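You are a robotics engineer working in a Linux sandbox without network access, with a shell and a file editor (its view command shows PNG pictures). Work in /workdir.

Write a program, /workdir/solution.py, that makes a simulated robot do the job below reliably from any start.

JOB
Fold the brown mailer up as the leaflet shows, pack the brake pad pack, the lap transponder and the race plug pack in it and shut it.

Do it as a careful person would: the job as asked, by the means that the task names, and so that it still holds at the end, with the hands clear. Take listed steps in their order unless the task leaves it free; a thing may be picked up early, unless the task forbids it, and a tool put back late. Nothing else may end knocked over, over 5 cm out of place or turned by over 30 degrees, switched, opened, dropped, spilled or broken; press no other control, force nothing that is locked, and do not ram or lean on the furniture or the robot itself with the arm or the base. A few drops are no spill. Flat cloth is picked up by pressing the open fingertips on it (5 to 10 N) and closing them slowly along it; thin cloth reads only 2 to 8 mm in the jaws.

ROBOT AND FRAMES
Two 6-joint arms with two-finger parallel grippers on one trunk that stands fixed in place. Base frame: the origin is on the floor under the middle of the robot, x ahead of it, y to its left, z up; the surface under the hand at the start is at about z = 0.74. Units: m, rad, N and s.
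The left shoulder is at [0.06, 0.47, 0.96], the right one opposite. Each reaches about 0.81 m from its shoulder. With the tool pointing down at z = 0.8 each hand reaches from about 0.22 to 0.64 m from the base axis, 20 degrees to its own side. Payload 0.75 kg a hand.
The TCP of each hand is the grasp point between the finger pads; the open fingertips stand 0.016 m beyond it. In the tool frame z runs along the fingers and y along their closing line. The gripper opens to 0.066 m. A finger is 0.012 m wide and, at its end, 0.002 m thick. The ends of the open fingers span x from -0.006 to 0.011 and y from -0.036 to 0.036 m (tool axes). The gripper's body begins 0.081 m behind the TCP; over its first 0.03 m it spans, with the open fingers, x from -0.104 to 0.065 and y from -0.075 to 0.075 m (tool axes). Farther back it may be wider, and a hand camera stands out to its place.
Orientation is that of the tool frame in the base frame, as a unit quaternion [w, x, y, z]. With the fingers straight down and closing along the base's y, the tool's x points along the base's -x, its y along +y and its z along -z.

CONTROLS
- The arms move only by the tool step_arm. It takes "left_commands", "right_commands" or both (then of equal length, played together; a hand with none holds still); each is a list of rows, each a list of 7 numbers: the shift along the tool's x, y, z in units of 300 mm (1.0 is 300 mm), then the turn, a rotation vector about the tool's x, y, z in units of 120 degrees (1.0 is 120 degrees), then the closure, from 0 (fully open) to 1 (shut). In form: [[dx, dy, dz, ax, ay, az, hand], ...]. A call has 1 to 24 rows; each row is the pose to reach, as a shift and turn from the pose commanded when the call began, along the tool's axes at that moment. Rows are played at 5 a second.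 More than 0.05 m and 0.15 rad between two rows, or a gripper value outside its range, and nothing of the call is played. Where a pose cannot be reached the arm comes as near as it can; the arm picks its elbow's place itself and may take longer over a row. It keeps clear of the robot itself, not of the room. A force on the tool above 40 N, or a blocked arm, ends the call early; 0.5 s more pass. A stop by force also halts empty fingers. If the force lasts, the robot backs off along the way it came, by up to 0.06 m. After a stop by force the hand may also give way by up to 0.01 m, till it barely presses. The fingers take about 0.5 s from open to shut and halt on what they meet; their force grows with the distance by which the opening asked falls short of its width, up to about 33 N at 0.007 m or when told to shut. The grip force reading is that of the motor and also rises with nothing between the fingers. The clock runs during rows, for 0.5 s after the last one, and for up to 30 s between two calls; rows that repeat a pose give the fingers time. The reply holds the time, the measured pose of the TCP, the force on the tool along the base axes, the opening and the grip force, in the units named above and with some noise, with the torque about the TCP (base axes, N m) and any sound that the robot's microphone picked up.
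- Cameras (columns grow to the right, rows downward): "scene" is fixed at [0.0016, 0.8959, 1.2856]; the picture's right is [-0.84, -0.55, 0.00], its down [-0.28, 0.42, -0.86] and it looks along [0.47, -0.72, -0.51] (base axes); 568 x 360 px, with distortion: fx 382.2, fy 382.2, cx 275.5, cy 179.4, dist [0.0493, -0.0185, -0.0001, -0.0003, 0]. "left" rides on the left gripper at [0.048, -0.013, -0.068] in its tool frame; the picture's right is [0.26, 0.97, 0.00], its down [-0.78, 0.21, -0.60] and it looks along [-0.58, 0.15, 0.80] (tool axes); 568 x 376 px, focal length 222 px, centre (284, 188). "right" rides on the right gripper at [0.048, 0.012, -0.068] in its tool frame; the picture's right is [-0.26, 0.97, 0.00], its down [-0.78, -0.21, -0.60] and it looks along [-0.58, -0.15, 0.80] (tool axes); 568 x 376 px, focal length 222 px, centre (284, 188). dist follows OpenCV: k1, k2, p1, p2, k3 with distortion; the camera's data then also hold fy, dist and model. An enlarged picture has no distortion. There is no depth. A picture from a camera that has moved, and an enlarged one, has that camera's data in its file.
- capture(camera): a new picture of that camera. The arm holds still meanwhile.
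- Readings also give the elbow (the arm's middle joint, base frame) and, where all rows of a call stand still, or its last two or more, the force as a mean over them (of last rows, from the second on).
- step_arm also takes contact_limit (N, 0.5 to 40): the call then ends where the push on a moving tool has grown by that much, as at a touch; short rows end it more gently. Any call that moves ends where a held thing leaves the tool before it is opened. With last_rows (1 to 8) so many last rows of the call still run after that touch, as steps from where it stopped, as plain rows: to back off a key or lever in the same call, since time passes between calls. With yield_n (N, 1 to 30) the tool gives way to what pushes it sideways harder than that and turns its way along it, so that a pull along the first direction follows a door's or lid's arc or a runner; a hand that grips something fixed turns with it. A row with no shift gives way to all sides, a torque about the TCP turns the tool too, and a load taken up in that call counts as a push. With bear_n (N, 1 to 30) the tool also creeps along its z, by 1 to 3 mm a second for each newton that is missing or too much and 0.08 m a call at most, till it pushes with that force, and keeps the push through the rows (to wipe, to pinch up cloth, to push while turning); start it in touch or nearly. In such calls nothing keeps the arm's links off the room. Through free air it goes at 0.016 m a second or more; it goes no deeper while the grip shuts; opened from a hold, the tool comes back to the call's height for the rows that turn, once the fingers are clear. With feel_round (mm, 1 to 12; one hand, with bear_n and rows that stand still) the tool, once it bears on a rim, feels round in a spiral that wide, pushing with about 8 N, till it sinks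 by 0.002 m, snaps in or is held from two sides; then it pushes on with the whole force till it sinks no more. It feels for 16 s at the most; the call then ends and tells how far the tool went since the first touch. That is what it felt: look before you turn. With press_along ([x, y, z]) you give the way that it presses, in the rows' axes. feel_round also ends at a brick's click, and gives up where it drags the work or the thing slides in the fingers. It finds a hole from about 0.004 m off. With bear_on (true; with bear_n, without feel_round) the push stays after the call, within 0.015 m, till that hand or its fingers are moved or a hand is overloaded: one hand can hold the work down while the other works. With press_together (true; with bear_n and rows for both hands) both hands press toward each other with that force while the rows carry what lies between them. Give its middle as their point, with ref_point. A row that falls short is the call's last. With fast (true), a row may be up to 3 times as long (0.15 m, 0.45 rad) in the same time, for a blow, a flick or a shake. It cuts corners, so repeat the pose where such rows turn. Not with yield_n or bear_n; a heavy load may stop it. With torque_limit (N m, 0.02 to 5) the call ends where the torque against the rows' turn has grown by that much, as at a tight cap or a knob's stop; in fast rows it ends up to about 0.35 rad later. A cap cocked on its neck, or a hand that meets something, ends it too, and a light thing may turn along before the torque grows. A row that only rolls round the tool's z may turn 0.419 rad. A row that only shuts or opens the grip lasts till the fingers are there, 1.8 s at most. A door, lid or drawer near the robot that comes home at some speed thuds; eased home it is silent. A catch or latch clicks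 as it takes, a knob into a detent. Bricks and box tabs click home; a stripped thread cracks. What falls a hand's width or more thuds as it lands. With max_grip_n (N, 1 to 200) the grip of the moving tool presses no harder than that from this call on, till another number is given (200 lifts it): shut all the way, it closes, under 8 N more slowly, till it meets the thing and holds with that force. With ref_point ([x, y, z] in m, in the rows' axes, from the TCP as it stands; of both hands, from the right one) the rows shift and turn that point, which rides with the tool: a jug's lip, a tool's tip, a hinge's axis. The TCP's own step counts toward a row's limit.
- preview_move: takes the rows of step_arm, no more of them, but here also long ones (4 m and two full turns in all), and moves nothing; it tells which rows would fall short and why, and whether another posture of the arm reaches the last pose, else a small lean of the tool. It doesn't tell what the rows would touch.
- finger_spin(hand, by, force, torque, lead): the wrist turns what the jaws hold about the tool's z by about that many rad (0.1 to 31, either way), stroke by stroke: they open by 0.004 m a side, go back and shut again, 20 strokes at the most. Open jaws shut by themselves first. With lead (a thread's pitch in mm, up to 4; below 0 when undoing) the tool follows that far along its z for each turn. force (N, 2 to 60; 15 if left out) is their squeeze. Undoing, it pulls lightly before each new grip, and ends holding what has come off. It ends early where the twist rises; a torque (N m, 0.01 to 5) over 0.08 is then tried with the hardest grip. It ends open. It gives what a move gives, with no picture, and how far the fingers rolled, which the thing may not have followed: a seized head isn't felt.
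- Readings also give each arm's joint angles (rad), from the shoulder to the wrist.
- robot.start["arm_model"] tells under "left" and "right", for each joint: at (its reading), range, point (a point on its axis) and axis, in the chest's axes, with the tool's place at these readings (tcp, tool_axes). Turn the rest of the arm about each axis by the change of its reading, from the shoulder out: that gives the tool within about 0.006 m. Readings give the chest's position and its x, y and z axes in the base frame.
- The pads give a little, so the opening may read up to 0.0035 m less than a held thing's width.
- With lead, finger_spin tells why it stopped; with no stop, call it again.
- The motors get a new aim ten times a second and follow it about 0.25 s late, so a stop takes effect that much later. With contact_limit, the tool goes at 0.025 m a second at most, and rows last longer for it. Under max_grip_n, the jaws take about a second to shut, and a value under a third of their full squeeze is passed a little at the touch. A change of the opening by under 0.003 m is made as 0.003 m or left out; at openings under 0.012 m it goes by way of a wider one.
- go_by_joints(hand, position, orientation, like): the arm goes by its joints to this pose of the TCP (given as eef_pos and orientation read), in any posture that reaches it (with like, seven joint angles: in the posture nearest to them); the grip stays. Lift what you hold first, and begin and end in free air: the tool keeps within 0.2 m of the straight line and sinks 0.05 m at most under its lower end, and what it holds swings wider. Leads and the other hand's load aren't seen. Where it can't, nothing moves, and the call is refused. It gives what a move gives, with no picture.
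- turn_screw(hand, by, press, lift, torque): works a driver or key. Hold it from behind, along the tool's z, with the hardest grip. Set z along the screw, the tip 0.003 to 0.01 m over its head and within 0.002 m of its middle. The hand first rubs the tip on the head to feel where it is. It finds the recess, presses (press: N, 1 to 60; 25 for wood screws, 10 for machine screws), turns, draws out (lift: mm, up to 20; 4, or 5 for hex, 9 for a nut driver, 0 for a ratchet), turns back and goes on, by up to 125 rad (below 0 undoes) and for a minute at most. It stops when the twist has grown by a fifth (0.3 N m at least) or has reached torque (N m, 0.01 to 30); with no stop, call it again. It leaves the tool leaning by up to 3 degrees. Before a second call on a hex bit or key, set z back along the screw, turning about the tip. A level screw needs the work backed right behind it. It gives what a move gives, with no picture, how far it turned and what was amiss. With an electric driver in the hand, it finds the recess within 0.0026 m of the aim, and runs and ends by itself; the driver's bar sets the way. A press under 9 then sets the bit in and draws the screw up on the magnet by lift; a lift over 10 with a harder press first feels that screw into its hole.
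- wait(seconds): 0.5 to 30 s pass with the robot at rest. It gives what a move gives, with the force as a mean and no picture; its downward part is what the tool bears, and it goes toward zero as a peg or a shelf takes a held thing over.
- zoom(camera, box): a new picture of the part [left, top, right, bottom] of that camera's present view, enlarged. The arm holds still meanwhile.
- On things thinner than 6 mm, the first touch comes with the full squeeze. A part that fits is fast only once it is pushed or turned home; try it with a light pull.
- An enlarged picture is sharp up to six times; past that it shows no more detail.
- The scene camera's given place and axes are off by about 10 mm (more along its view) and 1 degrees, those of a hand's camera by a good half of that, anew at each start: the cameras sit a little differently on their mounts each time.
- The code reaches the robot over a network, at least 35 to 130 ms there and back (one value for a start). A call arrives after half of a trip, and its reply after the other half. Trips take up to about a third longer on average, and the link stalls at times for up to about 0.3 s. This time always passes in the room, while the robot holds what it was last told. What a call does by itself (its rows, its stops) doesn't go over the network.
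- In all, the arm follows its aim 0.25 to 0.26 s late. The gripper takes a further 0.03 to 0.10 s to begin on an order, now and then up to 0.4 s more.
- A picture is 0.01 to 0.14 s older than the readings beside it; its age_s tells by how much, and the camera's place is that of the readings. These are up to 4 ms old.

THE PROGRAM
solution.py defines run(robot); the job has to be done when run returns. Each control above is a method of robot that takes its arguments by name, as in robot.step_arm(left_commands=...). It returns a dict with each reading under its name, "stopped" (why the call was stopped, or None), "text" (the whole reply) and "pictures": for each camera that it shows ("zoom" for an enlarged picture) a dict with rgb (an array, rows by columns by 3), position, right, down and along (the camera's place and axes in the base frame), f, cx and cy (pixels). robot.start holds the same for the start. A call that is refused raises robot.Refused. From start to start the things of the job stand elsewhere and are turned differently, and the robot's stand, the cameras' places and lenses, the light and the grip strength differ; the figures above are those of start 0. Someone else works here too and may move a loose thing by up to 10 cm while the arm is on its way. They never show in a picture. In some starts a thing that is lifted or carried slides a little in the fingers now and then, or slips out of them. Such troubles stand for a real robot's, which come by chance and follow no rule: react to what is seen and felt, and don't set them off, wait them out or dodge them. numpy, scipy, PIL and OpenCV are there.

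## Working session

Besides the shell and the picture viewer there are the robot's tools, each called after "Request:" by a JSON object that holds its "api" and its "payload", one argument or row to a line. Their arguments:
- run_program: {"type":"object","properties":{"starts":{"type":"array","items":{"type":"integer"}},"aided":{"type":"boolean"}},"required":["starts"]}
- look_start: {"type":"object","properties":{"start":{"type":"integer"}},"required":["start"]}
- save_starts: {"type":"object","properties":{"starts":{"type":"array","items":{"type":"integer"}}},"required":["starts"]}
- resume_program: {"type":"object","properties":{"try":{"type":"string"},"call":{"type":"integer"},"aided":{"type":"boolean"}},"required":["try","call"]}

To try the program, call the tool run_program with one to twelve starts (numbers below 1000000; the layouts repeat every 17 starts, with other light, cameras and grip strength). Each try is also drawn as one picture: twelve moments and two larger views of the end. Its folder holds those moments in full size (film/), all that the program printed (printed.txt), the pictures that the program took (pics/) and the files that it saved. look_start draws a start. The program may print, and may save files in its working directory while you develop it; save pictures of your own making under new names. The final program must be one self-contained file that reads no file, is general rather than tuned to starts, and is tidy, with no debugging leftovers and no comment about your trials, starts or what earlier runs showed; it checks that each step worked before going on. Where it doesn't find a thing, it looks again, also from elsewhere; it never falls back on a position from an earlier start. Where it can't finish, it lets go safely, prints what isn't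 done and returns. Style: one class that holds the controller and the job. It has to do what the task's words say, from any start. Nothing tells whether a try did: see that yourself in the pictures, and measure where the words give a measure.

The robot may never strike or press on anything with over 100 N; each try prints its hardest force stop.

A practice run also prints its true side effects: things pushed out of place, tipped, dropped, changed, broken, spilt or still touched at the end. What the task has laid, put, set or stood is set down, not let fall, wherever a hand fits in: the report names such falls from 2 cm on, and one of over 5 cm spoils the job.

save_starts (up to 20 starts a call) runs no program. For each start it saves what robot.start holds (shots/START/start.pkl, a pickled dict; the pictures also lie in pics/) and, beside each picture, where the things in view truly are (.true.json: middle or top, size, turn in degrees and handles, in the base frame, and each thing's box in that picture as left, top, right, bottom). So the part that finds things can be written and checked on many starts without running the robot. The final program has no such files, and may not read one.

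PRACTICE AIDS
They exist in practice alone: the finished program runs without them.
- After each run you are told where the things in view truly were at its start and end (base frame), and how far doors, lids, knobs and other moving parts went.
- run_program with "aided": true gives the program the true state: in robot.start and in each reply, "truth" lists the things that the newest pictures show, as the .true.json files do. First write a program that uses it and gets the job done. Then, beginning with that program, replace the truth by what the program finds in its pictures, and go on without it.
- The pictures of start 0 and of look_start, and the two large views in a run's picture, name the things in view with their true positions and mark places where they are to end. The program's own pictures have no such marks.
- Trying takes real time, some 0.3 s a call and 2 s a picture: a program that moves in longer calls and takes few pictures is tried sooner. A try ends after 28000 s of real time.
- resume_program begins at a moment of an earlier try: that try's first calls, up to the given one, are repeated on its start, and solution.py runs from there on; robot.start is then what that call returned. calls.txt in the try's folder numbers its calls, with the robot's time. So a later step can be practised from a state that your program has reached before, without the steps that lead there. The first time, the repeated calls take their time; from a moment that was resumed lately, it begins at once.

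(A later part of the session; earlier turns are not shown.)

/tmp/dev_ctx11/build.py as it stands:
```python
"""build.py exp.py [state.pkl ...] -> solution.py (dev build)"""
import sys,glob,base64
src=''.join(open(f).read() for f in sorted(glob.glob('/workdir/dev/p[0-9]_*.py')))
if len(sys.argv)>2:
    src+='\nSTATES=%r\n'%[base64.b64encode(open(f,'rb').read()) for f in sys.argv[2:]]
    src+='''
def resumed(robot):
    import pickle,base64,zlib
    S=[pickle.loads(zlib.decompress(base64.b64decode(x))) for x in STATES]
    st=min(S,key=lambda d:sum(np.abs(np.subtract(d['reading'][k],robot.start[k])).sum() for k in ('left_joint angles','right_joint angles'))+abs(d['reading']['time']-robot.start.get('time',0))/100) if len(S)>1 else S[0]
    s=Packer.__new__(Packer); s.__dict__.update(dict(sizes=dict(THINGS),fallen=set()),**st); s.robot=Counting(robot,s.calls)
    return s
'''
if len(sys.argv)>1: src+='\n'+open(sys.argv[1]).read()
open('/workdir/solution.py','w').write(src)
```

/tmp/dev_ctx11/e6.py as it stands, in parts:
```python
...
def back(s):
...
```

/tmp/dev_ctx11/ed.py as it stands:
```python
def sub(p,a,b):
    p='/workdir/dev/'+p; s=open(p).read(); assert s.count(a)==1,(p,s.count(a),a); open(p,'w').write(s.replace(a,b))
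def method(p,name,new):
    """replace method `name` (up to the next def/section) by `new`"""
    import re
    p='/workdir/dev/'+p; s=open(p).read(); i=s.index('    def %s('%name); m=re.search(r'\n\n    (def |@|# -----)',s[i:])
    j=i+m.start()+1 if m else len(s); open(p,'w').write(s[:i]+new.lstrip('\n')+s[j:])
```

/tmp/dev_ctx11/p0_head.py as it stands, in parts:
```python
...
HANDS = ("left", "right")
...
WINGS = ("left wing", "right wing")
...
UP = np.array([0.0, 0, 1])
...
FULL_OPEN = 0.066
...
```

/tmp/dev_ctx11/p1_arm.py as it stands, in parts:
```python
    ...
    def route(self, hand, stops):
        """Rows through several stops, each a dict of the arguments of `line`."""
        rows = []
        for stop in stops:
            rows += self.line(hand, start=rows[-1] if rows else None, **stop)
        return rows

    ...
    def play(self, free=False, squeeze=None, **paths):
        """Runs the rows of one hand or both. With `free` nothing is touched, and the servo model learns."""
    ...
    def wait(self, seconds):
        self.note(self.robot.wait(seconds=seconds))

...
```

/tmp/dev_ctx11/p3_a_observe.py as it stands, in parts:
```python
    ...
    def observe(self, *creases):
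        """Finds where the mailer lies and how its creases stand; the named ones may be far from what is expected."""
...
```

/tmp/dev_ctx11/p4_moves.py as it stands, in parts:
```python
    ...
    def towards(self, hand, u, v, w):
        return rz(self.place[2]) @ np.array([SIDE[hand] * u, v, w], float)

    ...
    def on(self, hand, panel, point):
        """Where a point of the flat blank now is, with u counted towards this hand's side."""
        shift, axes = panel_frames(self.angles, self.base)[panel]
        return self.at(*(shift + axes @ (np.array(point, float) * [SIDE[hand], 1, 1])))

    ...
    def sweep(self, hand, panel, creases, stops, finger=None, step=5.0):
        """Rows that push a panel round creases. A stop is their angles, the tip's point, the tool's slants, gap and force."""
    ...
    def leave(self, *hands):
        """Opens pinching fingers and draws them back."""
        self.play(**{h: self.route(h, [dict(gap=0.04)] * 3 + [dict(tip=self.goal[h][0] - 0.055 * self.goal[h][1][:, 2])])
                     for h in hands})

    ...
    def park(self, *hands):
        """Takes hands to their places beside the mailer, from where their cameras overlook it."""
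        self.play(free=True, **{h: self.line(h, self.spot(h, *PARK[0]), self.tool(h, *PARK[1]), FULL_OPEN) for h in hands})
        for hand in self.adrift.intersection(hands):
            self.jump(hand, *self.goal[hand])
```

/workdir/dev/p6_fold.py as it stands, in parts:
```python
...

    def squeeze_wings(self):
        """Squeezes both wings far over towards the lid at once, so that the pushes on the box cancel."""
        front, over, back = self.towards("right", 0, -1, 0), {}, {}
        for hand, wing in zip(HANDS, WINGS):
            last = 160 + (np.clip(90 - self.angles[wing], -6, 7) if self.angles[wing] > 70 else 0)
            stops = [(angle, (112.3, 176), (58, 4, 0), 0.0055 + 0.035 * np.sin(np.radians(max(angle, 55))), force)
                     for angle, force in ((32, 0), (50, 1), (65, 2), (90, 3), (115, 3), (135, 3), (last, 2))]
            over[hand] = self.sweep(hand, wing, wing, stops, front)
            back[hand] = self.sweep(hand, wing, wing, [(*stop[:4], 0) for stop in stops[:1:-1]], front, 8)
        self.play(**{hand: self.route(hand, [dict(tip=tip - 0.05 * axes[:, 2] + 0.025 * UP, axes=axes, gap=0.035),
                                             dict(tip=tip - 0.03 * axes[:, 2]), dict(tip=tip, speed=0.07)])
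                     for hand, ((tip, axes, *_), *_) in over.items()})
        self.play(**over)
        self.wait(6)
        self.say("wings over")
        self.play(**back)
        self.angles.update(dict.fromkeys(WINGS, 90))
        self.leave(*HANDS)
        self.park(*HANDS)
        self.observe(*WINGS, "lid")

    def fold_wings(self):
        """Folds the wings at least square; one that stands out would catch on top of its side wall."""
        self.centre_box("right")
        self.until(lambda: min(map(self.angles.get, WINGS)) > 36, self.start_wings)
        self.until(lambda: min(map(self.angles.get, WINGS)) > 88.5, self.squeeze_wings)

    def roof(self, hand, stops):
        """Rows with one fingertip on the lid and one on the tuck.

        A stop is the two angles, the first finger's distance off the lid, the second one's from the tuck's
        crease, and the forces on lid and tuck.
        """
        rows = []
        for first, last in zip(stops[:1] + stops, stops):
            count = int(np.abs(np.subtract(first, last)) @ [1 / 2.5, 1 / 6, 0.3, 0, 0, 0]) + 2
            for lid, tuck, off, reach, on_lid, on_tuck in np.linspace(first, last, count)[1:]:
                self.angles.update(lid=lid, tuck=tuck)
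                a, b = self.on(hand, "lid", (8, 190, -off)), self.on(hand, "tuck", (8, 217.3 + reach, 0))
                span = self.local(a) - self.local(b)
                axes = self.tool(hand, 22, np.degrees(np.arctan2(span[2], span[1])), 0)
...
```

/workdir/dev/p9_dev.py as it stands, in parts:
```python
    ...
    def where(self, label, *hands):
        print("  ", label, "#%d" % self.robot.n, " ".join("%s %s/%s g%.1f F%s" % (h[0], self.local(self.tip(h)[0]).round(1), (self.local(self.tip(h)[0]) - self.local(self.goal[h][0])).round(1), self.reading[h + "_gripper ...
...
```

```bash
cd /workdir && for f in data/06[3-9]_*/log.txt data/07*/log.txt; do grep -A1 "wings over" $f | head -2 | sed -e 's/\[wings over[^]]*\]//' -e 's/\[obs[^]]*\]//' | tr '\n' ' ' | sed "s#^#$(basename $(dirname $f)) #"; echo; done | grep -v '^$' | cut -c1-190; grep -n "wing" dev/p0_head.py; cat /tmp/q.py
```

```text
063_103  l [-50.  50. 123.]/[-4.   6.7  0.8] r [ 50.  50. 124.]/[3.7 6.6 1.9]  q0.94 moved [ 3. -1.  0.] lid=4 LW=90 RW=89 |  
063_104  l [-49.  50. 124.]/[-2.8  6.5  2. ] r [ 49.  50. 124.]/[2.8 6.7 2.1]  q0.94 moved [ 3.  1. -0.] lid=5 LW=94(91) RW=94(91) |  
063_105  l [-50.  52. 124.]/[-3.5  6.   0.9] r [ 51.  54. 124.]/[4.8 7.7 0.5]  q0.91 moved [4. 1. 0.] lid=2 tuck=1 LW=88 RW=92 |  
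063_106  l [-48.  50. 124.]/[-2.1  6.5  0.9] r [ 48.  49. 123.]/[2.3 5.4 0.6]  q0.93 moved [3. 0. 1.] lid=3 LW=92 RW=87 |  
063_109  l [-51.  49. 124.]/[-4.4  5.5  0.9] r [ 48.  50. 124.]/[2.4 6.9 1.7]  q0.93 moved [ 3. -1.  0.] front=86 lid=5 LW=90 RW=93(90) |  
063_111  l [-51.  50. 123.]/[-4.7  8.2  0.5] r [ 50.  51. 124.]/[4.4 9.8 1.7]  q0.93 moved [ 2.  2. -0.] lid=4 LW=91 RW=92(88) |  
063_112  l [-50.  55. 125.]/[-4.1  7.   1. ] r [ 51.  54. 124.]/[5.1 6.3 0.3]  q0.94 moved [ 4. -0.  0.] lid=2 LW=89 RW=91 |  
063_115  l [-50.  50. 123.]/[-3.4  7.8  1.2] r [ 51.  50. 123.]/[4.7 8.  1.2]  q0.92 moved [ 2.  4. -0.] lid=4 LW=94 RW=89 |  
063_118  l [-50.  53. 124.]/[-4.3  7.8  1. ] r [ 51.  53. 124.]/[5.1 7.7 1. ]  q0.90 moved [ 4.  0. -0.] lid=3 tuck=-1 LW=90 RW=90 |  
065_102  l [-49.  52. 125.]/[-2.6  7.5  1.8] r [ 50.  51. 124.]/[3.8 6.5 0.9]  q0.93 moved [4. 0. 0.] lid=4 LW=93 RW=92 |  
065_107  l [-52.  50. 124.]/[-5.5  5.1  1.6] r [ 49.  50. 124.]/[2.7 5.2 1.7]  q0.93 moved [ 2. -2.  1.] lid=4 LW=85 RW=94(91) |  
065_108  l [-51.  51. 123.]/[-4.6  8.7  1.4] r [ 52.  51. 123.]/[5.8 9.2 1.5]  q0.92 moved [ 1.  1. -1.] lid=4 LW=92 RW=91 |  
065_110  l [-49.  50. 123.]/[-3.1  6.6  0.5] r [ 51.  51. 123.]/[4.5 6.9 0.3]  q0.90 moved [2. 1. 0.] lid=4 LW=92 RW=91 |  
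065_113  l [-49.  54. 125.]/[-3.5  6.3  1.6] r [ 50.  55. 126.]/[4.1 7.1 1.8]  q0.95 moved [ 5. -1.  1.] lid=2 LW=93(90) RW=92 |  
065_114  l [-48.  51. 125.]/[-2.4  6.2  2.1] r [ 47.  51. 125.]/[1.4 6.2 2.1]  q0.90 moved [ 2. -2.  0.] lid=3 tuck=2 LW=89 RW=87 |  
065_116  l [-49.  51. 124.]/[-2.6  5.9  1.3] r [ 50.  52. 124.]/[4.1 7.1 0.8]  q0.94 moved [ 4.  2. -0.] lid=4 LW=91 RW=92(90) |  
065_117  l [-49.  58. 125.]/[-3.3  8.6  1.2] r [ 50.  56. 125.]/[4.4 6.7 0.6]  q0.96 moved [6. 1. 1.] lid=0 tuck=0 LW=93 RW=92 |  
068_110  l [-51.  54. 124.]/[-5.3  8.4  1.5] r [ 51.  54. 125.]/[5.3 7.7 1.6]  q0.94 moved [ 4. -1.  0.] lid=5 tuck=-1 LFE=95(90) LBE=96(90) LT=68(81) LW=92 RW=93 |  
069_204  l [-53.  49. 122.]/[-7.8  4.7 -0.3] r [ 50.  53. 123.]/[4.8 7.8 0.6]  q0.92 moved [ 2. -4.  1.] lid=4 LW=90(86) RW=93 |  
069_205  l [-50.  52. 123.]/[-4.3  7.3  0.4] r [ 51.  53. 123.]/[5.5 8.  0.1]  q0.94 moved [2. 1. 0.] lid=4 LW=94 RW=95(92) |  
069_206  l [-47.  54. 125.]/[-2.2  7.8  2.2] r [ 48.  53. 124.]/[3.2 7.5 1.3]  q0.93 moved [4. 1. 1.] lid=4 LW=96(94) RW=93 |  
069_207  l [-50.  56. 125.]/[-4.4  7.   1.3] r [ 49.  56. 125.]/[3.8 6.8 1.6]  q0.91 moved [4. 1. 0.] lid=2 LW=94 RW=91 |  
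069_208  l [-50.  53. 125.]/[-4.3  7.5  2.4] r [ 52.  53. 125.]/[6.6 7.9 2. ]  q0.92 moved [ 2.  0. -1.] lid=3 LW=92 RW=92 |  
069_209  l [-48.  51. 123.]/[-3.1  5.2 -0. ] r [ 50.  53. 124.]/[4.3 7.5 1. ]  q0.94 moved [ 3.  1. -0.] lid=5 LW=91 RW=92 |  
069_210  l [-48.  51. 123.]/[-2.7  6.9  0.4] r [ 49.  52. 123.]/[3.6 7.8 0.8]  q0.95 moved [3. 2. 1.] lid=4 LW=94 RW=94 |  
069_211  l [-51.  51. 122.]/[-6.   4.5 -0.5] r [ 47.  54. 125.]/[2.  7.4 1.7]  q0.92 moved [ 3. -5.  2.] lid=5 tuck=-1 LW=92(90) RW=94 |  
069_212  l [-49.  55. 125.]/[-3.4  6.6  1.1] r [ 49.  54. 124.]/[3.7 6.3 0.4]  q0.94 moved [ 5. -1.  0.] lid=2 LW=95 RW=93 |  
072_1019  l [-49.  52. 124.]/[-3.6  6.4  1.7] r [ 48.  52. 123.]/[ 2.4  6.9 -0.2]  q0.87 moved [ 2. -1. -0.] lid=4 LW=92 RW=92 |  
072_2042  l [-52.  50. 121.]/[-7.   5.8 -1. ] r [ 47.  49. 122.]/[1.7 5.1 0.1]  q0.93 moved [ 3. -5.  1.] lid=4 LW=90 RW=91 |  
072_2043  l [-52.  49. 121.]/[-7.1  4.5 -2.1] r [ 49.  52. 124.]/[3.8 7.5 0.8]  q0.89 moved [ 2. -3.  1.] lid=4 LW=87(84) RW=91 |  
072_2044  l [-49.  51. 124.]/[-3.4  5.9  1.9] r [ 50.  53. 124.]/[4.5 7.8 1.7]  q0.94 moved [ 4. -1. -0.] lid=5 LW=90 RW=94 |  
072_2045  l [-49.  53. 124.]/[-4.1  6.5  1. ] r [ 47.  53. 125.]/[1.7 6.6 1.8]  q0.92 moved [ 4. -2.  0.] lid=4 LW=91 RW=90 |  
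072_2046  l [-48.  57. 125.]/[-3.1  6.4  1.1] r [ 50.  57. 125.]/[4.7 6.7 0.9]  q0.91 moved [ 5.  1. -0.] lid=1 tuck=0 LW=93 RW=93 |  
072_2047  l [-50.  52. 124.]/[-4.6  7.1  1.6] r [ 48.  53. 124.]/[3.2 8.1 1.2]  q0.91 moved [ 3. -2.  0.] lid=4 LW=92 RW=96(94) |  
072_2048  l [-49.  53. 123.]/[-4.1  8.2  0.7] r [ 51.  53. 124.]/[6.2 8.7 1.3]  q0.93 moved [3. 2. 1.] lid=4 LW=93 RW=95(92) |  
21:WINGS = ("left wing", "right wing")
105:    "wing": ("lid", 77.3, [(77.3, 115), (82, 115.7), (92.9, 120.1), (103, 127.6), (115.2, 141.3), (126.9, 159.6),
import pickle,sys,numpy as np
np.set_printoptions(precision=1,suppress=True,linewidth=200)
def rz(a):
    c,s=np.cos(a),np.sin(a); return np.array([[c,-s,0],[s,c,0],[0,0,1.]])
for f in sys.argv[1:]:
    d=pickle.load(open(f,'rb')); T=d['truth']; m=T.get('brown mailer')
    print(f,d['label'],sorted(d['locked']))
    if m:
        R=rz(np.radians(m['yaw'])); 
        for n,t in T.items():
            if n in('brake pad pack','lap transponder','race plug pack'):
                print('   ',n,(np.array(t['centre'])-m['centre'])@R*1000,round(t['yaw']-m['yaw']),t['tilt'])
        print('   ',{n:round(t['now']) for n,t in T.items() if 'now' in t})
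```

```bash
cd /workdir && python3 /tmp/q.py runs/072_start2043/o447.pkl runs/072_start2043/o504.pkl runs/072_start2043/o520.pkl | cut -c1-200; sed -n 1,125p dev/p0_head.py; grep -n "def __init__" -A32 dev/p0_head.py; ls runs/072_start2043/s4*.pkl; cp -r dev /tmp/dev_ctx12
```

```text
runs/072_start2043/o447.pkl obs:left wing,right wing,lid ['left back ear', 'left front ear', 'left inner', 'left outer', 'left top', 'right back ear', 'right front ear', 'right inner', 'right outer', 
    brake pad pack [-41.9   3.5  10. ] -92 0
    lap transponder [44.1  3.5 11. ] 90 0
    race plug pack [ 4.1  1.9 13. ] 90 0
    {'right lid wing': 91, 'left lid wing': 84, 'right wall top': 81, 'left wall top': 80, 'right front ear': 90, 'right outer wall': 90, 'left front ear': 90, 'right inner wall': 98, 'left outer wall
runs/072_start2043/o504.pkl obs:left wing,right wing,lid ['left back ear', 'left front ear', 'left inner', 'left outer', 'left top', 'right back ear', 'right front ear', 'right inner', 'right outer', 
    brake pad pack [-48.5  12.   10. ] 265 0
    lap transponder [38.9  5.6 11. ] 88 0
    race plug pack [-1.  5. 13.] 87 0
    {'left lid wing': 94, 'right lid wing': 98, 'left wall top': 82, 'right wall top': 81, 'left front ear': 90, 'left outer wall': 90, 'right front ear': 90, 'left inner wall': 97, 'right outer wall'
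runs/072_start2043/o520.pkl obs:lid,tuck ['left back ear', 'left front ear', 'left inner', 'left outer', 'left top', 'right back ear', 'right front ear', 'right inner', 'right outer', 'right top']
    brake pad pack [-48.5  12.   10. ] 265 0
    lap transponder [38.9  5.6 11. ] 88 0
    race plug pack [-1.  5. 13.] 87 0
    {'left wall top': 82, 'left lid wing': 93, 'left front ear': 90, 'left outer wall': 90, 'left inner wall': 97, 'left back ear': 90, 'tuck flap': 55, 'front wall': 90, 'lid': 34, 'right lid wing': 
"""Folds a roll-end mailer from its flat blank, packs three things in it and shuts it.

Lengths are in metres and angles in degrees unless a name says otherwise. Places on the mailer are
given in millimetres in its own frame: u along the floor panel to the right, v towards the lid and
w up from the table.
"""
import re
from contextlib import suppress
from functools import cache, partial
from itertools import product

import cv2
import numpy as np
from scipy.ndimage import map_coordinates
from scipy.optimize import minimize
from scipy.spatial.transform import Rotation

HANDS = ("left", "right")
SIDE = {"left": -1, "right": 1}
OTHER = {"left": "right", "right": "left"}
WINGS = ("left wing", "right wing")
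TABLE = 0.74
UP = np.array([0.0, 0, 1])
HOLD = 25.0
ASTRAY = 0.013
PARK = (195, -45, 170), (22, 8, 12)
ASIDE = (235, -10, 130)
LOADING = (290, -30, 100)
BENCH = np.array([0.375, 0.0, -np.pi / 2])
BOX_PLACE = np.array([0.368, 0.0, -np.pi / 2])
PLATFORM = 0.185, 0.845
CELL = 0.004
GRID = np.stack(np.meshgrid(np.arange(0.1, 0.96, CELL), np.arange(-0.72, 0.72, CELL), [TABLE], indexing="ij"), -1)[:, :, 0]
TABLE_TINT = np.array([0.755, 1, 1.02])

# The part of the table that the blank and the hands sweep while folding, and where the blank can be pressed to slide it.
WORK_AREA = np.array([(a * u, v) for a in (-1, 1)
                      for u, v in ((140, -125), (235, -100), (262, -35), (262, 35), (195, 200), (75, 275))]) / 1000
PRESS_POINTS = np.array([(a * u, v) for a in (-1, 1)
                         for u, v in ((185, 0), (185, -28), (185, 28), (118, 0), (110, -80), (50, -88),
                                      (110, 80), (104, 175), (45, 245), (40, 0), (20, 80))]) / 1000
BLANK_MIDDLE = np.array([0, 0.079])

# Poses to look from, for the left hand: place, azimuth, tilt and roll.
WIDE_LOOKS = ((0.31, 0.36, 0.96, 0, 0, 0), (0.41, 0.35, 0.95, 5, 24, 0), (0.45, 0.14, 0.93, 25, 25, 0),
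              (0.37, 0.17, 0.85, 90, 30, 0), (0.3, 0.12, 0.92, 50, 5, 0))
CLOSE_LOOKS = ((0.3, 0.12, 0.92, 50, 5, 0), (0.29, 0.12, 0.84, 20, 20, 0), (0.37, 0.12, 0.85, 90, 35, 90),
               (0.37, 0.17, 0.83, 90, 30, 0), (0.47, 0.15, 0.86, 100, 20, 0), (0.37, 0.15, 0.88, 60, 10, 70))
SEARCH_LOOKS = ((0.42, 0.33, 12), (0.3, 0.4, 0), (0.52, 0.3, 12), (0.5, 0.5, 12))

# How the ears are pushed: their side of the floor, the fingertip's heights and the tool's slants along the way.
EAR_PUSH = {"front": (-1, (16, 14, 12), ((48, -10, -22), (32, 4, -53), (28, -13, -78))),
            "back": (1, (23, 15, 12), ((52, -14, 235), (45, 1, 265), (44, 20, 288)))}

# The things to pack: length, width and height.
BRAKE, TRANSPONDER, PLUG = "brake pad pack", "lap transponder", "race plug pack"
THINGS = {BRAKE: (0.075, 0.05, 0.017), TRANSPONDER: (0.058, 0.042, 0.018), PLUG: (0.085, 0.024, 0.022)}
# Where along the floor each thing goes, and how far the fingers slant towards the side wall to get it there.
LAYOUT = {BRAKE: (-41, -15), TRANSPONDER: (45, 15), PLUG: (4, 0)}

# The arm: shoulder places, links, joint ranges and how the soft joints behave.
SHOULDER = {"left": np.array([0.06, 0.47, 0.9599]), "right": np.array([0.06, -0.47, 0.9599])}
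JOINT_SIGN = {"left": np.array([-1.0, 1, 1, -1, 1, -1]), "right": np.ones(6)}
UPPER_ARM, FOREARM, HAND = np.array([0.0595, 0, 0.3]), 0.3, 0.1997
JOINT_LOW = np.array([-3.02, -1.78, 0.1, -3.0, -1.78, -3.8])
JOINT_HIGH = np.array([3.02, 1.19, 3.07, 3.0, 2.16, 3.8])
ROLL_STOP = 3.02
ELBOW_UP = np.array([0, 0.3, 1.5, 0, 1.2, 0])
STIFFNESS = np.array([77.0, 300, 340, 65, 150, 20])
DEAD_BAND = np.array([0.0022, 0.0117, 0.0068, 0.0015, 0.004, 0.0015])
SAG = np.array([0, 0.0026, 0.0026, 0.01, 0.008, 0])
TIP = np.array([0.003, 0, 0.016])
FULL_OPEN = 0.066
BODY = np.array([(x, y, z) for xs, half, zs in (((-24, 26), 75, (-81, -108)), ((-104,), 23, (-81, -125)),
                                                ((65,), 26, (-65, -90)), ((-20, 22), 65, (-60,)))
                 for x in xs for y in (-half, half) for z in zs]) / 1000 - TIP

# The hand cameras on their mounts, in the tool frame.
MOUNT = {
    "left": (np.array([0.04717, -0.01239, -0.06812]),
             np.array([[0.2564, -0.7755, -0.577], [0.9666, 0.2055, 0.1532], [0, -0.597, 0.8022]])),
    "right": (np.array([0.04877, 0.01252, -0.06889]),
              np.array([[-0.2564, -0.7755, -0.577], [0.9666, -0.2055, -0.1532], [0, -0.597, 0.8022]])),
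}

# The right half of the blank: for each panel its parent, hinge point, hinge axis and outline.
CARD = 2.8
PANELS = {
    "floor": (None, (0, 0), (1, 0), [(-88.3, -54.1), (88.3, -54.1), (88.3, 54.1), (-88.3, 54.1)]),
    "front": ("floor", (0, -54.1), (-1, 0),
              [(-85, -112.8), (-10.6, -112.8), (-9.2, -107.4), (-5.3, -103.5), (0, -102.1), (5.3, -103.5),
               (9.2, -107.4), (10.6, -112.8), (85, -112.8), (85, -54.1), (-85, -54.1)]),
    "back": ("floor", (0, 54.1), (1, 0), [(-85, 54.1), (85, 54.1), (85, 113), (-85, 113)]),
    "lid": ("back", (0, 113), (1, 0), [(-77.3, 113), (77.3, 113), (77.3, 217.3), (-77.3, 217.3)]),
    "tuck": ("lid", (0, 217.3), (1, 0),
             [(72.4, 217.3), (72.4, 250.5), (70.9, 258.2), (66.5, 264.7), (60, 269.1), (52.4, 270.6), (-52.4, 270.6),
              (-60, 269.1), (-66.5, 264.7), (-70.9, 258.2), (-72.4, 250.5), (-72.4, 217.3)]),
}
SIDE_PANELS = {
    "front ear": ("front", 85, [(85, -110.8), (109.5, -109.2), (134.5, -95), (134.5, -60.4), (131.4, -57.2), (85, -57.2)]),
    "back ear": ("back", 85, [(85, 57.2), (131.4, 57.2), (134.5, 60.4), (134.5, 95), (109.5, 109.2), (85, 110.8)]),
    "outer": ("floor", 88.3, [(88.3, -55.4), (147.4, -55.4), (147.4, 55.4), (88.3, 55.4)]),
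    "top": ("outer", 147.4, [(147.4, -51.1), (154, -51.1), (154, 51.1), (147.4, 51.1)]),
    "inner": ("top", 154, [(154, -51.1), (210.5, -48.3), (210.5, 48.3), (154, 51.1)]),
    "wing": ("lid", 77.3, [(77.3, 115), (82, 115.7), (92.9, 120.1), (103, 127.6), (115.2, 141.3), (126.9, 159.6),
                           (126.9, 193.6), (77.3, 211)]),
}
for _side, _word in ((-1, "left "), (1, "right ")):
    for _name, (_parent, _u, _outline) in SIDE_PANELS.items():
        PANELS[_word + _name] = (_word + _parent if _parent in SIDE_PANELS else _parent, (_side * _u, 0), (0, -_side),
                                 [(_side * u, v) for u, v in _outline][::_side])
SLOTS = [[(a * u, b * v) for u, v in ((79.2, 17), (79.2, 39.5), (83.8, 39.5), (83.8, 17))][::a * b]
         for a in (-1, 1) for b in (-1, 1)]


def rx(a):
    c, s = np.cos(a), np.sin(a)
    return np.array([[1.0, 0, 0], [0, c, -s], [0, s, c]])


def ry(a):
    c, s = np.cos(a), np.sin(a)
    return np.array([[c, 0, s], [0, 1.0, 0], [-s, 0, c]])


332:    def __init__(self, robot):
333-        self.robot = robot
334-        self.reading = robot.start
335-        self.closure = {h: 0.0 for h in HANDS}
336-        self.error = {h: np.zeros(18) for h in HANDS}
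337-        self.scene_error = np.zeros(6)
338-        arm = np.r_[0.006, 0.008, 0.008, 0.02, 0.035, 0.035, [0.004] * 3, [0.006] * 3, [0.008] * 3, 0.001, 0.001, 0.003]
339-        self.belief = np.zeros(45), np.diag(np.r_[1, 1, 1, arm, arm, [0.012] * 3, [0.015] * 3] ** -2.0)
340-        self.servo = {h: np.r_[DEAD_BAND, SAG] for h in HANDS}
341-        self.bearing = {h: None for h in HANDS}
342-        self.servo_log = {h: [] for h in HANDS}
343-        self.aim = {h: self.likely_aim(h) for h in HANDS}
344-        self.goal = {h: self.tip(h) for h in HANDS}
345-        self.push = {h: None for h in HANDS}
346-        self.adrift = set()
347-        self.carried = self.taken_from = None
348-        self.place = np.zeros(3)
349-        self.angles = {name: 0.0 for name in PANELS}
350-        self.base = "floor"
351-        self.locked = set()
352-        self.overview = None
353-        self.things = {}
354-        self.sizes = dict(THINGS)
355-        self.fallen = set()
356-        self.balance = {}
357-        self.sounds = []
358-        self.table_rim = self.table_room = self.leaflet_room = None
359-
runs/072_start2043/s425.pkl
runs/072_start2043/s437.pkl
runs/072_start2043/s441.pkl
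runs/072_start2043/s447.pkl
runs/072_start2043/s451.pkl
runs/072_start2043/s457.pkl
runs/072_start2043/s460.pkl
runs/072_start2043/s463.pkl
runs/072_start2043/s468.pkl
runs/072_start2043/s472.pkl
runs/072_start2043/s478.pkl
runs/072_start2043/s482.pkl
runs/072_start2043/s487.pkl
runs/072_start2043/s494.pkl
runs/072_start2043/s498.pkl
```

```bash
cd /workdir && cat dev/p5_things.py; grep -h "packed brake.*race" data/06[3-9]_*/log.txt data/07*/log.txt | cut -c1-130
```

```text
    # ---------------------------------------------------------------- the things to pack

    @staticmethod
    def thing_colour(name, image):
        r, g, b = np.moveaxis(image + 2.0, -1, 0)
        red, blue = np.log(r / g), np.log(b / g)
        if name == BRAKE:
            return (red > 0.36) & (blue > -0.4 * red) & (r > 35)
        if name == TRANSPONDER:
            return (blue > 0.2) & (blue > -0.45 * red) & (red < -0.14) & (b > 40)
        yellow = (blue < np.interp(g, [60, 110], [-0.9, -0.58])) | (blue < -0.25 - 3.5 * np.maximum(red, 0))
        return yellow & (abs(red - 0.1) < 0.22) & (g > 50)

    def find_thing(self, name, size, view):
        """The best fit of a thing's box to its colour in a picture: how well it fills the box, and its x, y and yaw."""
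        own = self.thing_colour(name, view["image"]) & ~self.finger_mask(view, 0.0)
        card, table = self.colours(view["image"])
        patches = cv2.morphologyEx(own.astype(np.uint8), cv2.MORPH_OPEN, cv2.getStructuringElement(cv2.MORPH_CROSS, (3, 3)))
        light, bridge = view["image"].max(-1), 2 * int(0.02 * view["f"] / max(view["at"][2] - TABLE, 0.08)) + 1
        _, labels, stats, middles = cv2.connectedComponentsWithStats(
            cv2.morphologyEx(patches, cv2.MORPH_CLOSE, np.ones((bridge, bridge), np.uint8)))
        best = 0.0, None
        for k in 1 + np.argsort(-stats[1:, cv2.CC_STAT_AREA])[:4]:
            x, y, _ = unproject(view, middles[k], TABLE + 0.012)
            if stats[k, cv2.CC_STAT_AREA] < 25 or not (0.15 < x < 0.9 and abs(y) < 0.8):
                continue
            blob = cv2.fillConvexPoly(np.zeros(own.shape, np.uint8), cv2.convexHull(cv2.findNonZero(np.uint8(labels == k))), 1)
            glare = light > np.median(light[own & (blob > 0)])
            row_sums = np.pad(np.select([own, blob > 0, table, glare, card], [1, 0.6, -1, 0.3, -1]) + 0.3, 1).cumsum(1)

            def fill(place):
                inside, area = covered(row_sums, project(view, corners(size, place))[0])
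                return inside - 0.3 * area, area

            first = max((np.array([x, y, yaw]) for yaw in np.radians(np.arange(0, 180, 15))), key=lambda p: fill(p)[0])
            place = minimize(lambda p: -fill(p)[0], first, method="Nelder-Mead", options=dict(
                initial_simplex=first + np.diag([0.008, 0.008, 0.2, 0])[:, :3], xatol=2e-4, fatol=0.5)).x
            inside, area = fill(place)
            best = max(best, (inside / max(area, blob.sum()), place), key=lambda fit: fit[0])
        return best

    def search(self, views):
        """Yields these pictures, then new ones from more and more places."""
        yield views
        if self.locked:
            self.hop("right", LOADING, (0, 23, -90))
            self.follow("right", dict(tip=self.at(0, -12, 100), gap=FULL_OPEN), dict(tip=self.at(0, -8, 72)))
            views = [self.look("right")]
            self.withdraw("right")
            yield views
        yield [self.look(camera) for camera in ("scene", *HANDS)]
        for (x, y, tilt), hand in product(SEARCH_LOOKS, HANDS):
            self.jump(hand, [x, -SIDE[hand] * y, 0.98], lean(0, tilt), ELBOW_UP)
            views = [self.look(hand), self.look("scene")]
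            self.withdraw(hand)
            yield views

    def best_sight(self, name, views):
        """The best fit in several pictures, with the size that fits: a thing that has fallen may stand on its edge."""
        length, width, height = THINGS[name]
        sizes = [(length, width, height)] + [(length, height, width)] * (name in self.fallen)
        return max(((*self.find_thing(name, size, view), size) for size, view in product(sizes, views)),
                   key=lambda fit: fit[0], default=(0, None, sizes[0]))

    def notice_moves(self, views):
        """Takes note of the things that these pictures show to have been moved."""
        for name, before in self.things.items():
            fill, place, _ = self.best_sight(name, views)
            if fill > 0.7 and np.linalg.norm((place - before)[:2]) > 0.02:
                print("NOTICED", name, round(fill, 2), before.round(3), place.round(3))
                self.things[name] = place

    def locate(self, name, views=()):
        """Finds a thing. Inside the box, the walls and the other things hide much of it."""
        for views in self.search(views):
            fill, place, self.sizes[name] = self.best_sight(name, views)
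            self.keep("locate", views[:3])
            print("   locate", name, round(fill, 2), None if place is None else place.round(3), self.sizes[name] if name in self.fallen else "")
            if fill > 0.6 or (fill > 0.38 and self.locked and self.in_box(name, place)):
                self.things[name] = place
                return
        raise Stuck("the %s was not found" % name)

    def hand_clear(self, tip, axes, gap, card):
        """Whether a hand at this pose keeps off the robot's platform, the leaflet and these points of the card."""
        body = tip + BODY @ axes.T
        platform = np.maximum(body[:, 0] - PLATFORM[0], body[:, 2] - PLATFORM[1])
        leaflet = room(self.leaflet_room, body[:, :2] - np.outer(body[:, 2] - TABLE, [0.4, 0]))
        x, y, back = ((card[card[:, 2] > TABLE + 0.01] - tip) @ axes * [1000, 1000, -1000]).T
        touch = ((back > -3) & (np.abs(y) < gap * 500 + np.interp(back, [0, 51, 97], [3, 28, 78]))
                 & (x > np.interp(back, [0, 51, 85, 92], [-8, -25, -29, -110]))
                 & (x < np.interp(back, [0, 51, 70, 76], [7, 22, 25, 64])))
        return platform.min() > 0.008 and leaflet.min() > 0.01 and not touch.any()

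    def ground(self, name, points):
        """The height of the tallest other thing that lies under any of these points."""
        under = [other for other, place in self.things.items()
                 if (2 * np.abs((points - place[:2]) @ rz(place[2])[:2, :2]) < self.sizes[other][:2]).all(1).any()]
        return max((self.sizes[other][2] for other in under if other != name), default=0)

    def in_box(self, name, place=None):
        place = self.things[name] if place is None else place
        return bool(np.all(np.abs(self.local(corners(self.sizes[name], place))[:, :2]) < [86, 59]))

    def grip_place(self, name, place):
        return np.r_[place[:2], TABLE + min(self.sizes[name][2], 0.026) - 0.0095]

    def grasp_pose(self, name):
        """How to take a thing across its width: hand, offset from its middle, tool axes, opening and joints above it."""
        place, (length, width, _) = self.things[name], self.sizes[name]
        tilts = [tilt for tilt in np.radians([0, 5, -5, 10, -10, 15, -15, 20, -20]) if abs(np.sin(tilt)) * width < 0.0113]
        gaps = (min(width + 0.024, FULL_OPEN), width + 0.008)[int(self.in_box(name)):]
        gaps = [gap for gap in gaps if not self.ground(name, placed(place, [(0, -gap / 2), (0, gap / 2)]))]
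        hands = sorted(HANDS, key=lambda hand: SIDE[hand] * place[1])
        card, floor = self.folded(self.state())[2], self.in_box(name) * CARD / 1000 * UP
        for along, gap, slant, tilt, hand, yaw in product((0, 0.12, -0.12, 0.22), gaps, (23, 12, 35, 18), tilts, hands,
                                                          (place[2], place[2] + np.pi)):
            lengthwise = rz(yaw)[:, 0]
            offset, axes = along * length * lengthwise + floor, turn(lengthwise * tilt) @ lean(np.degrees(yaw), slant, 180)
            tips = self.grip_place(name, place) + offset + np.outer([0, 0.05, 0.1], UP)
            if all(self.hand_clear(tip, axes, gap, card) for tip in tips):
                path = [self.joints_for(hand, tip, axes, ELBOW_UP) for tip in tips]
                if all(q is not None and abs(q[5]) < 2.95 and 0.35 < q[4] < 2.1 and q[1] < 1.15 for q in path):
                    return hand, offset, axes, gap, path[-1]
        return None

    def pick(self, name):
        """Takes a thing up and returns the hand that holds it, or None."""
        for _ in range(3 if self.in_box(name) else 6):
            pose = self.grasp_pose(name)
            if pose is None:
                break
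            hand, offset, axes, gap, q = pose
            tip, hover = self.grip_place(name, self.things[name]) + offset, 0.035
            if self.locked:
                self.jump(hand, self.spot(hand, *LOADING) + 0.02 * UP, axes, q)
            if self.locked and abs(self.local(tip)[0]) < 200:
                self.move(hand, tip + 0.1 * UP)
                hover = 0.062
            else:
                self.jump(hand, tip + 0.1 * UP, axes, q)
            self.move(hand, tip + hover * UP, gap=FULL_OPEN, speed=0.08, free=True)
            self.settle(hand, 0.0015)
            view = self.look(hand)
            fill, place = self.find_thing(name, self.sizes[name], view)
            self.keep("pick", [view])
            print("pick", name, hand, round(fill, 2), None if place is None else (place - self.things[name]).round(3))
            if fill > 0.5:
                moved, turned = (place - self.things[name])[:2], wrap(2 * (place[2] - self.things[name][2])) / 2
                self.things[name] = place
                near = np.linalg.norm(moved) < 0.02 and abs(turned) < 0.15
                if near and self.grasp(hand, name, tip + [*moved, 0], rz(turned) @ axes, gap):
                    return hand
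            self.withdraw(hand)
            if fill < 0.6:
                self.locate(name)
        return None

    def grasp(self, hand, name, tip, axes, gap):
        """Shuts the fingers lightly on a thing and lifts it a little; tells whether it is held."""
        self.follow(hand, dict(tip=np.r_[tip[:2], self.goal[hand][0][2] - 0.005], axes=axes, gap=gap, speed=0.04),
                    dict(), dict(), dict(tip=tip, speed=0.05))
        self.grip(hand, 0, squeeze=14, rows=7)
        self.move(hand, tip + 0.02 * UP, speed=0.06)
        self.where("lifted", hand)
        if self.holds(hand, name):
            self.carried, self.taken_from = (hand, name), (tip, axes, self.joints(hand))
        else:
            self.grip(hand, gap)
        return bool(self.carried)

    def withdraw(self, hand):
        """Takes an empty hand up and to its place beside the mailer."""
        if hand in self.adrift:
            self.jump(hand, *self.tip(hand))
        tip = self.goal[hand][0]
        self.follow(hand, dict(tip=np.r_[tip[:2], max(tip[2], TABLE + 0.105)]), dict(gap=FULL_OPEN))
        if not self.locked:
            self.jump(hand, [0.36, -SIDE[hand] * 0.28, 0.92], lean(SIDE[hand] * 50, 10), ELBOW_UP)
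            return
        if abs(self.local(tip)[0]) < 200:
            self.move(hand, self.spot(hand, *LOADING))
        self.hop(hand, np.add(LOADING, [0, 0, 60]), PARK[1])
        self.park(hand)

    def holds(self, hand, name):
        return abs(self.reading[hand + "_gripper_width"] - self.sizes[name][1]) < 0.005

    def carry(self, name, set_down, *arguments):
        """Picks a thing up and has it set down; if it slips on the way, it is looked for and taken up again."""
        for _ in range(5):
            hand = self.pick(name)
            if hand is None:
                if self.locked and self.in_box(name):
                    return
                raise Stuck("the %s could not be picked up" % name)
            try:
                views = [set_down(hand, name, *arguments)]
            except Slipped:
                print("SLIPPED", name, self.robot.n, self.local(self.tip(hand)[0]).round(0))
                self.carried = None
                self.fallen.add(name)
                self.wait(1)
            else:
                self.withdraw(hand)
                self.locate(name, views)
                return
            self.jump(hand, *self.tip(hand))
            self.move(hand, np.r_[self.goal[hand][0][:2], TABLE + 0.105])
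            self.grip(hand, FULL_OPEN)
            views = [self.look(hand)]
            self.withdraw(hand)
            self.locate(name, views)
        raise Stuck("the %s slipped again and again" % name)

    def release(self, hand, gap):
        self.carried = None
        self.grip(hand, gap, rows=4)

    def make_room(self, way):
        """Sets aside the things that lie where the mailer is to slide or be folded; tells whether there were any."""
        rim = blank_edges(10.0)[0] * 1.07
        swept = np.vstack([placed(place, rim) for place in way[1:]] + [placed(place, WORK_AREA) for place in (way[-1], BENCH)])
        area = cv2.convexHull(np.float32(swept))
        for count in range(8):
            names = [name for name, place in self.things.items() if overlap(area, self.sizes[name], place) > -0.002]
            if not names:
                return count > 0
            self.carry(max(names, key=lambda name: abs(self.things[name][1])), self.set_aside, area)
        raise Stuck("the things could not be set aside")

    def set_aside(self, hand, name, area):
        """Sets a carried thing down on the nearest free spot outside an area, and looks at it there."""
        here, size = self.things[name], self.sizes[name]
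        spots = [np.array([x, -SIDE[hand] * y, yaw]) for x in np.arange(0.27, 0.56, 0.02) for y in np.arange(0.26, 0.6, 0.02)
                 for yaw in here[2] + np.radians([0, 40, -40, 80])]
        spots = (spot for spot in sorted(spots, key=lambda spot: np.linalg.norm((spot - here) * [1, 1, 0.05]))
                 if overlap(area, size, spot) < -0.02 and room(self.table_room, corners(size, spot)[:, :2]).min() > 0.03
                 and all(np.linalg.norm((spot - place)[:2]) > 0.11 for other, place in self.things.items() if other != name))
        for spot in spots:
            tip, axes = self.grip_place(name, spot), rz(spot[2] - here[2]) @ self.level(hand)
            rows = self.route(hand, [dict(tip=self.goal[hand][0] + 0.015 * UP), dict(tip=tip + 0.035 * UP, axes=axes, speed=0.1),
                                     dict(tip=tip + 0.008 * UP, speed=0.06), dict(tip=tip - 0.001 * UP, speed=0.02)])
            away = self.line(hand, tip + 0.1 * UP, start=rows[-1])
            if self.hand_clear(tip, axes, FULL_OPEN, self.folded(self.state())[2]) and self.reachable(hand, rows + away):
                print("aside", name, spot.round(3))
                self.play(**{hand: rows})
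                self.release(hand, size[1] + 0.022)
                self.follow(hand, dict(tip=tip + 0.03 * UP), dict(tip=tip + 0.095 * UP, gap=FULL_OPEN))
                return self.look(hand)
        raise Stuck("there is no room for the %s" % name)

    def level(self, hand):
        """The hand's axes, rolled about the carried thing's length so that the jaws close level."""
        axes = self.goal[hand][1]
        return turn(unit(np.cross(UP, axes[:, 1])) * np.arcsin(axes[2, 1])) @ axes

    def reachable(self, hand, rows):
        q = self.joints(hand)
        for tip, axes, *_ in rows:
            q = self.joints_for(hand, tip, axes, q)
            if q is None or abs(q[4]) < 0.3 or abs(q[5]) >= ROLL_STOP:
                return False
        return True

    def shift_in_hand(self, hand, name, level):
        """How far a carried thing's middle lies along its length from the fingertips, in millimetres."""
        view = self.look(hand)
        self.keep("held", [view])
        (tcp, tool), tip = view["tool"], self.grip_place(name, BENCH)
        rest, change = tip - level @ TIP, level @ tool.T
        as_on_table = dict(view, at=rest + change @ (view["at"] - tcp), axes=change @ view["axes"], tool=(rest, level))
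        fill, place = self.find_thing(name, self.sizes[name], as_on_table)
        print("   in hand %.2f" % fill, None if place is None else (place - BENCH).round(3))
        shift = (place[:2] - tip[:2]) @ self.towards(hand, 0, 1000, 0)[:2] if fill > 0.5 else 0.0
        return shift - np.clip(shift, -2, 2)

    def put_in(self, hand, name):
        """Sets a carried thing down in the box; beside a side wall it is tipped a little, so that the fingers fit."""
        (u, slant), (length, width, height) = LAYOUT[name], 1000 * np.array(self.sizes[name])
        slant *= width > height
        slants = (0, np.degrees(np.arccos(-self.level(hand)[2, 2])), -90)
        self.move(hand, self.goal[hand][0] + 0.07 * UP)
        if abs(self.local(self.goal[hand][0])[0]) < 200:
            self.move(hand, self.spot(hand, *LOADING))
        self.hop(hand, LOADING, slants)
        tipped, edge, level = ry(np.radians(-slant)), np.array([np.sign(slant) * width / 2, 0, 0]), self.tool(hand, *slants)
        axes = self.frame()[1] @ tipped @ self.frame()[1].T @ level
        footprint = [self.at(u + a * (width - 8), b * (length - 8), 0)[:2]
                     for a, b in product(np.linspace(-0.5, 0.5, 5), repeat=2)]
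        ground, held = 1000 * self.ground(name, np.array(footprint)), 1000 * (self.grip_place(name, BENCH)[2] - TABLE)
        u, _, w = [u, 0, CARD + ground] - edge + tipped @ (edge + [0, 0, held - 1])
        self.follow(hand, dict(tip=self.spot(hand, 150, -25, 100)), dict(tip=self.at(u - 0.6 * slant, -3, 95), axes=axes),
                    free=True)
        self.settle(hand)
        v = np.clip(3.5 - self.shift_in_hand(hand, name, level), -8, 15)
        self.follow(hand, dict(tip=self.at(u - 0.5 * slant, v - 3, 80), speed=0.05),
                    dict(tip=self.at(u - 0.1 * slant, v - 2, w + 14), speed=0.08),
                    dict(tip=self.at(u, v, w + 6), speed=0.03), dict(tip=self.at(u, v, w), speed=0.02))
        self.where("down", hand)
        self.release(hand, (width + (7 if slant else 4.5)) / 1000)
        self.follow(hand, dict(tip=self.goal[hand][0] - 0.025 * axes[:, 2], speed=0.05),
                    dict(tip=self.at(0, -8, 72), axes=level), dict(gap=FULL_OPEN), dict(), dict())
        self.packed(name, hand)
        return self.look(hand)

    def pack(self, name):
        self.until(lambda: self.in_box(name), self.carry, name, self.put_in)
        self.observe()
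    packed brake [-44.   4.  11.] -90 t0; lap t [44. 10. 12.] -86 t0; race  [ 2. -0. 14.] -89 t0;
    packed brake [-42.   5.  11.] 90 t0; lap t [44.  5. 12.] 92 t0; race  [ 2.  4. 14.] -90 t0;
    packed brake [-41.   5.  11.] 269 t0; lap t [47.  4. 12.] 93 t0; race  [ 4.  4. 14.] 90 t0;
    packed brake [-44.   5.  11.] 269 t0; lap t [46.  5. 12.] 91 t0; race  [ 3.  1. 14.] 90 t0;
    packed brake [-45.   4.  11.] -90 t0; lap t [43.  4. 12.] 91 t0; race  [ 1.  4. 14.] -89 t0;
    packed brake [-44.   8.  11.] 266 t0; lap t [45.  5. 12.] 91 t0; race  [ 2. -1. 14.] -91 t0;
    packed brake [-42.   6.  11.] 89 t0; lap t [47.  8. 12.] -89 t0; race  [ 4.  1. 14.] 89 t0;
    packed brake [-42.   9.  11.] 89 t0; lap t [47.  4. 12.] 89 t0; race  [ 3.  1. 14.] -90 t0;
    packed brake [-42.   4.  11.] 91 t0; lap t [47.  4. 12.] -88 t0; race  [ 3.  1. 14.] 270 t0;
    packed brake [-43.   7.  11.] 88 t0; lap t [43.  3. 12.] 92 t0; race  [ 1.  1. 14.] 90 t0;
    packed brake [-42.   5.  11.] 90 t0; lap t [45.  5. 12.] 272 t0; race  [ 3. -2. 14.] 90 t0;
    packed brake [-43.   6.  11.] 90 t0; lap t [46.  9. 12.] 91 t0; race  [ 5.  5. 14.] -90 t0;
    packed brake [-44.   4.  11.] 269 t0; lap t [45.  3. 12.] -87 t0; race  [ 2. -5. 14.] 90 t0;
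    packed brake [-42.   3.  11.] -90 t0; lap t [46.  5. 12.] -86 t0; race  [ 3.  1. 14.] 90 t0;
    packed brake [-43.   1.  11.] 90 t0; lap t [46.  5. 12.] 93 t0; race  [ 3.  5. 14.] -90 t0;
    packed brake [-43.   4.  11.] 88 t0; lap t [46.  8. 12.] 92 t0; race  [ 3. -1. 14.] 89 t0;
    packed brake [-45.   8.  11.] 89 t0; lap t [47.  5. 12.] -87 t0; race  [ 3.  4. 14.] 91 t0;
    packed brake [-47.   6.  11.] 268 t0; lap t [49.  0. 12.] 268 t180; race  [ 2.  1. 15.] 88 t90;
    packed brake [-43.   3.  11.] 90 t0; lap t [44.  6. 12.] 91 t0; race  [ 4.  3. 14.] 91 t0;
    packed brake [-44.   3.  11.] -90 t0; lap t [44.  8. 12.] -90 t0; race  [ 3.  3. 14.] -89 t0;
    packed brake [-44.   5.  11.] 89 t0; lap t [44.  3. 12.] 90 t0; race  [ 4.  3. 14.] -91 t0;
    packed brake [-42.   3.  11.] -91 t0; lap t [45.  5. 12.] 92 t0; race  [ 4.  3. 14.] 91 t0;
    packed brake [-41.   4.  11.] 269 t0; lap t [45.  4. 12.] 91 t0; race  [ 5.  2. 14.] 92 t0;
    packed brake [-44.   7.  11.] 89 t0; lap t [45.  5. 12.] 91 t0; race  [ 4.  5. 14.] 90 t0;
    packed brake [-41.   5.  11.] 89 t0; lap t [44.  6. 12.] 91 t0; race  [ 5.  4. 14.] 269 t0;
    packed brake [-44.   2.  11.] 88 t0; lap t [42.  3. 12.] 91 t0; race  [ 5.  4. 14.] -90 t0;
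    packed brake [-43.   2.  11.] 270 t0; lap t [44.  6. 12.] -90 t0; race  [ 3.  3. 14.] 90 t0;
    packed brake [-43.   7.  11.] 90 t0; lap t [44.  4. 12.] -89 t0; race  [ 4.  1. 14.] -89 t0;
    packed brake [-45.   4.  11.] 91 t0; lap t [43.  5. 12.] 93 t0; race  [ 3.  2. 14.] -88 t0;
    packed brake [-43.   5.  11.] 269 t0; lap t [44.  7. 12.] 92 t0; race  [ 5.  4. 14.] 92 t0;
    packed brake [-43.   4.  11.] 269 t0; lap t [45.  7. 12.] 91 t0; race  [ 5.  3. 14.] 91 t0;
    packed brake [-42.   5.  11.] 269 t0; lap t [44.  5. 12.] 91 t0; race  [ 3. -2. 14.] 90 t0;
    packed brake [-43.   5.  11.] 90 t0; lap t [45.  5. 12.] 92 t0; race  [ 3.  1. 14.] -90 t0;
    packed brake [-42.   1.  11.] -91 t0; lap t [44.  5. 12.] 91 t0; race  [ 4.  3. 14.] -89 t0;
    packed brake [-43.   3.  11.] 269 t0; lap t [45.  4. 12.] -89 t0; race  [ 4. -3. 14.] 90 t0;
```

```bash
cd /workdir && python3 - <<'E'
exec(open('/workdir/dev/ed.py').read())
method('p6_fold.py','squeeze_wings','''    def squeeze_wings(self):
        """Squeezes the wings far over towards the lid.

        Both hands slide in at once, so that their pushes on the box cancel, and they open wide before they
        draw back, so that neither drags it along.
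        """
        front, gaps, over = self.towards("right", 0, -1, 0), list(map(self.wing_gap, WINGS)), {}
        stops = [(angle, (77.3 + reach, 176), (58, 4, 0), (5.5 + reach * np.sin(np.radians(max(angle, 55)))) / 1000, force)
                 for angle, reach, force in ((32, 35, 0), (50, 35, 1), (65, 35, 2), (90, 35, 3), (115, 35, 3), (135, 35, 2),
                                             (145, 43, 1))]
        for hand, wing in zip(HANDS, WINGS):
            over[hand] = self.sweep(hand, wing, wing, stops, front)
        self.play(**{hand: self.route(hand, [dict(tip=tip - 0.05 * axes[:, 2] + 0.025 * UP, axes=axes, gap=0.035),
                                             dict(tip=tip - 0.03 * axes[:, 2]), dict(tip=tip, speed=0.07)])
                     for hand, ((tip, axes, *_), *_) in over.items()})
        self.play(**over)
        self.where("slid in", *HANDS)
        self.straddle_lid(gaps)
        self.wait(6)
        self.where("wings over", *HANDS)
        self.say("wings over", cams=("scene",))
        self.straddle_lid([FULL_OPEN] * 2, 4)
        self.say("wings free", cams=("scene",))
        self.angles.update(dict.fromkeys(WINGS, 90))
        self.leave(*HANDS, gap=FULL_OPEN, back=0.1)
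        self.park(*HANDS)
        self.observe(*WINGS, "lid")

    def wing_gap(self, wing):
        """The opening to squeeze a wing with: narrower each time that it has sprung back too far, and wide once it is square."""
        short = 90 - self.angles[wing]
        if short < -1:
            return 0.026
        if short < 20:
            self.wing_gaps[wing] = max(self.wing_gaps[wing] - 0.0004 * (short + 2), 0.0125)
        return self.wing_gaps[wing]

    def straddle_lid(self, gaps, clear=0):
        """Sets the openings of both hands while their rear fingers stay this far behind the lid."""
        self.play(**{hand: self.route(hand, [dict(tip=self.on(hand, "lid", (42, 176, 500 * gap - clear)), gap=gap, speed=0.03),
                                             dict(), dict()]) for hand, gap in zip(HANDS, gaps)})
''')
method('p4_moves.py','leave','''    def leave(self, *hands, gap=0.04, back=0.055):
        """Opens pinching fingers and draws them back."""
        self.play(**{h: self.route(h, [dict(gap=gap)] * 3 + [dict(tip=self.goal[h][0] - back * self.goal[h][1][:, 2])])
                     for h in hands})
''')
sub('p0_head.py',"        self.locked = set()\n","        self.locked = set()\n        self.wing_gaps = dict.fromkeys(WINGS, 0.018)\n")
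E
sed -i "s/dict(sizes=dict(THINGS),fallen=set())/dict(sizes=dict(THINGS),fallen=set(),wing_gaps=dict.fromkeys(WINGS,GAP0))/; s/^def resumed(robot):/def resumed(robot, GAP0=0.018):/" dev/build.py
cat > dev/h3.py <<'E'
def run(robot):
    global VERBOSE
    VERBOSE = True
    s = resumed(robot)
    s.squeeze_wings()
    s.angles["left wing"] = min(s.angles["left wing"], 87); s.angles["right wing"] = 92
    s.squeeze_wings()
    raise SystemError("probe")
E
python3 dev/build.py dev/h3.py runs/072_start2043/s437.pkl; cat dev/ed.py; grep -n "def squeeze_wings" -A52 dev/p6_fold.py | tail -12
```

```text
def sub(p,a,b):
    p='/workdir/dev/'+p; s=open(p).read(); assert s.count(a)==1,(p,s.count(a),a); open(p,'w').write(s.replace(a,b))
def method(p,name,new):
    """replace method `name` (up to the next def/section) by `new`"""
    import re
    p='/workdir/dev/'+p; s=open(p).read(); i=s.index('    def %s('%name); m=re.search(r'\n\n    (def |@|# -----)',s[i:])
    j=i+m.start()+1 if m else len(s); open(p,'w').write(s[:i]+new.lstrip('\n')+s[j:])
345-
346-    def fold_wings(self):
347-        """Folds the wings at least square; one that stands out would catch on top of its side wall."""
348-        self.centre_box("right")
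349-        self.until(lambda: min(map(self.angles.get, WINGS)) > 36, self.start_wings)
350-        self.until(lambda: min(map(self.angles.get, WINGS)) > 88.5, self.squeeze_wings)
351-
352-    def roof(self, hand, stops):
353-        """Rows with one fingertip on the lid and one on the tuck.
354-
355-        A stop is the two angles, the first finger's distance off the lid, the second one's from the tuck's
356-        crease, and the forces on lid and tuck.
```

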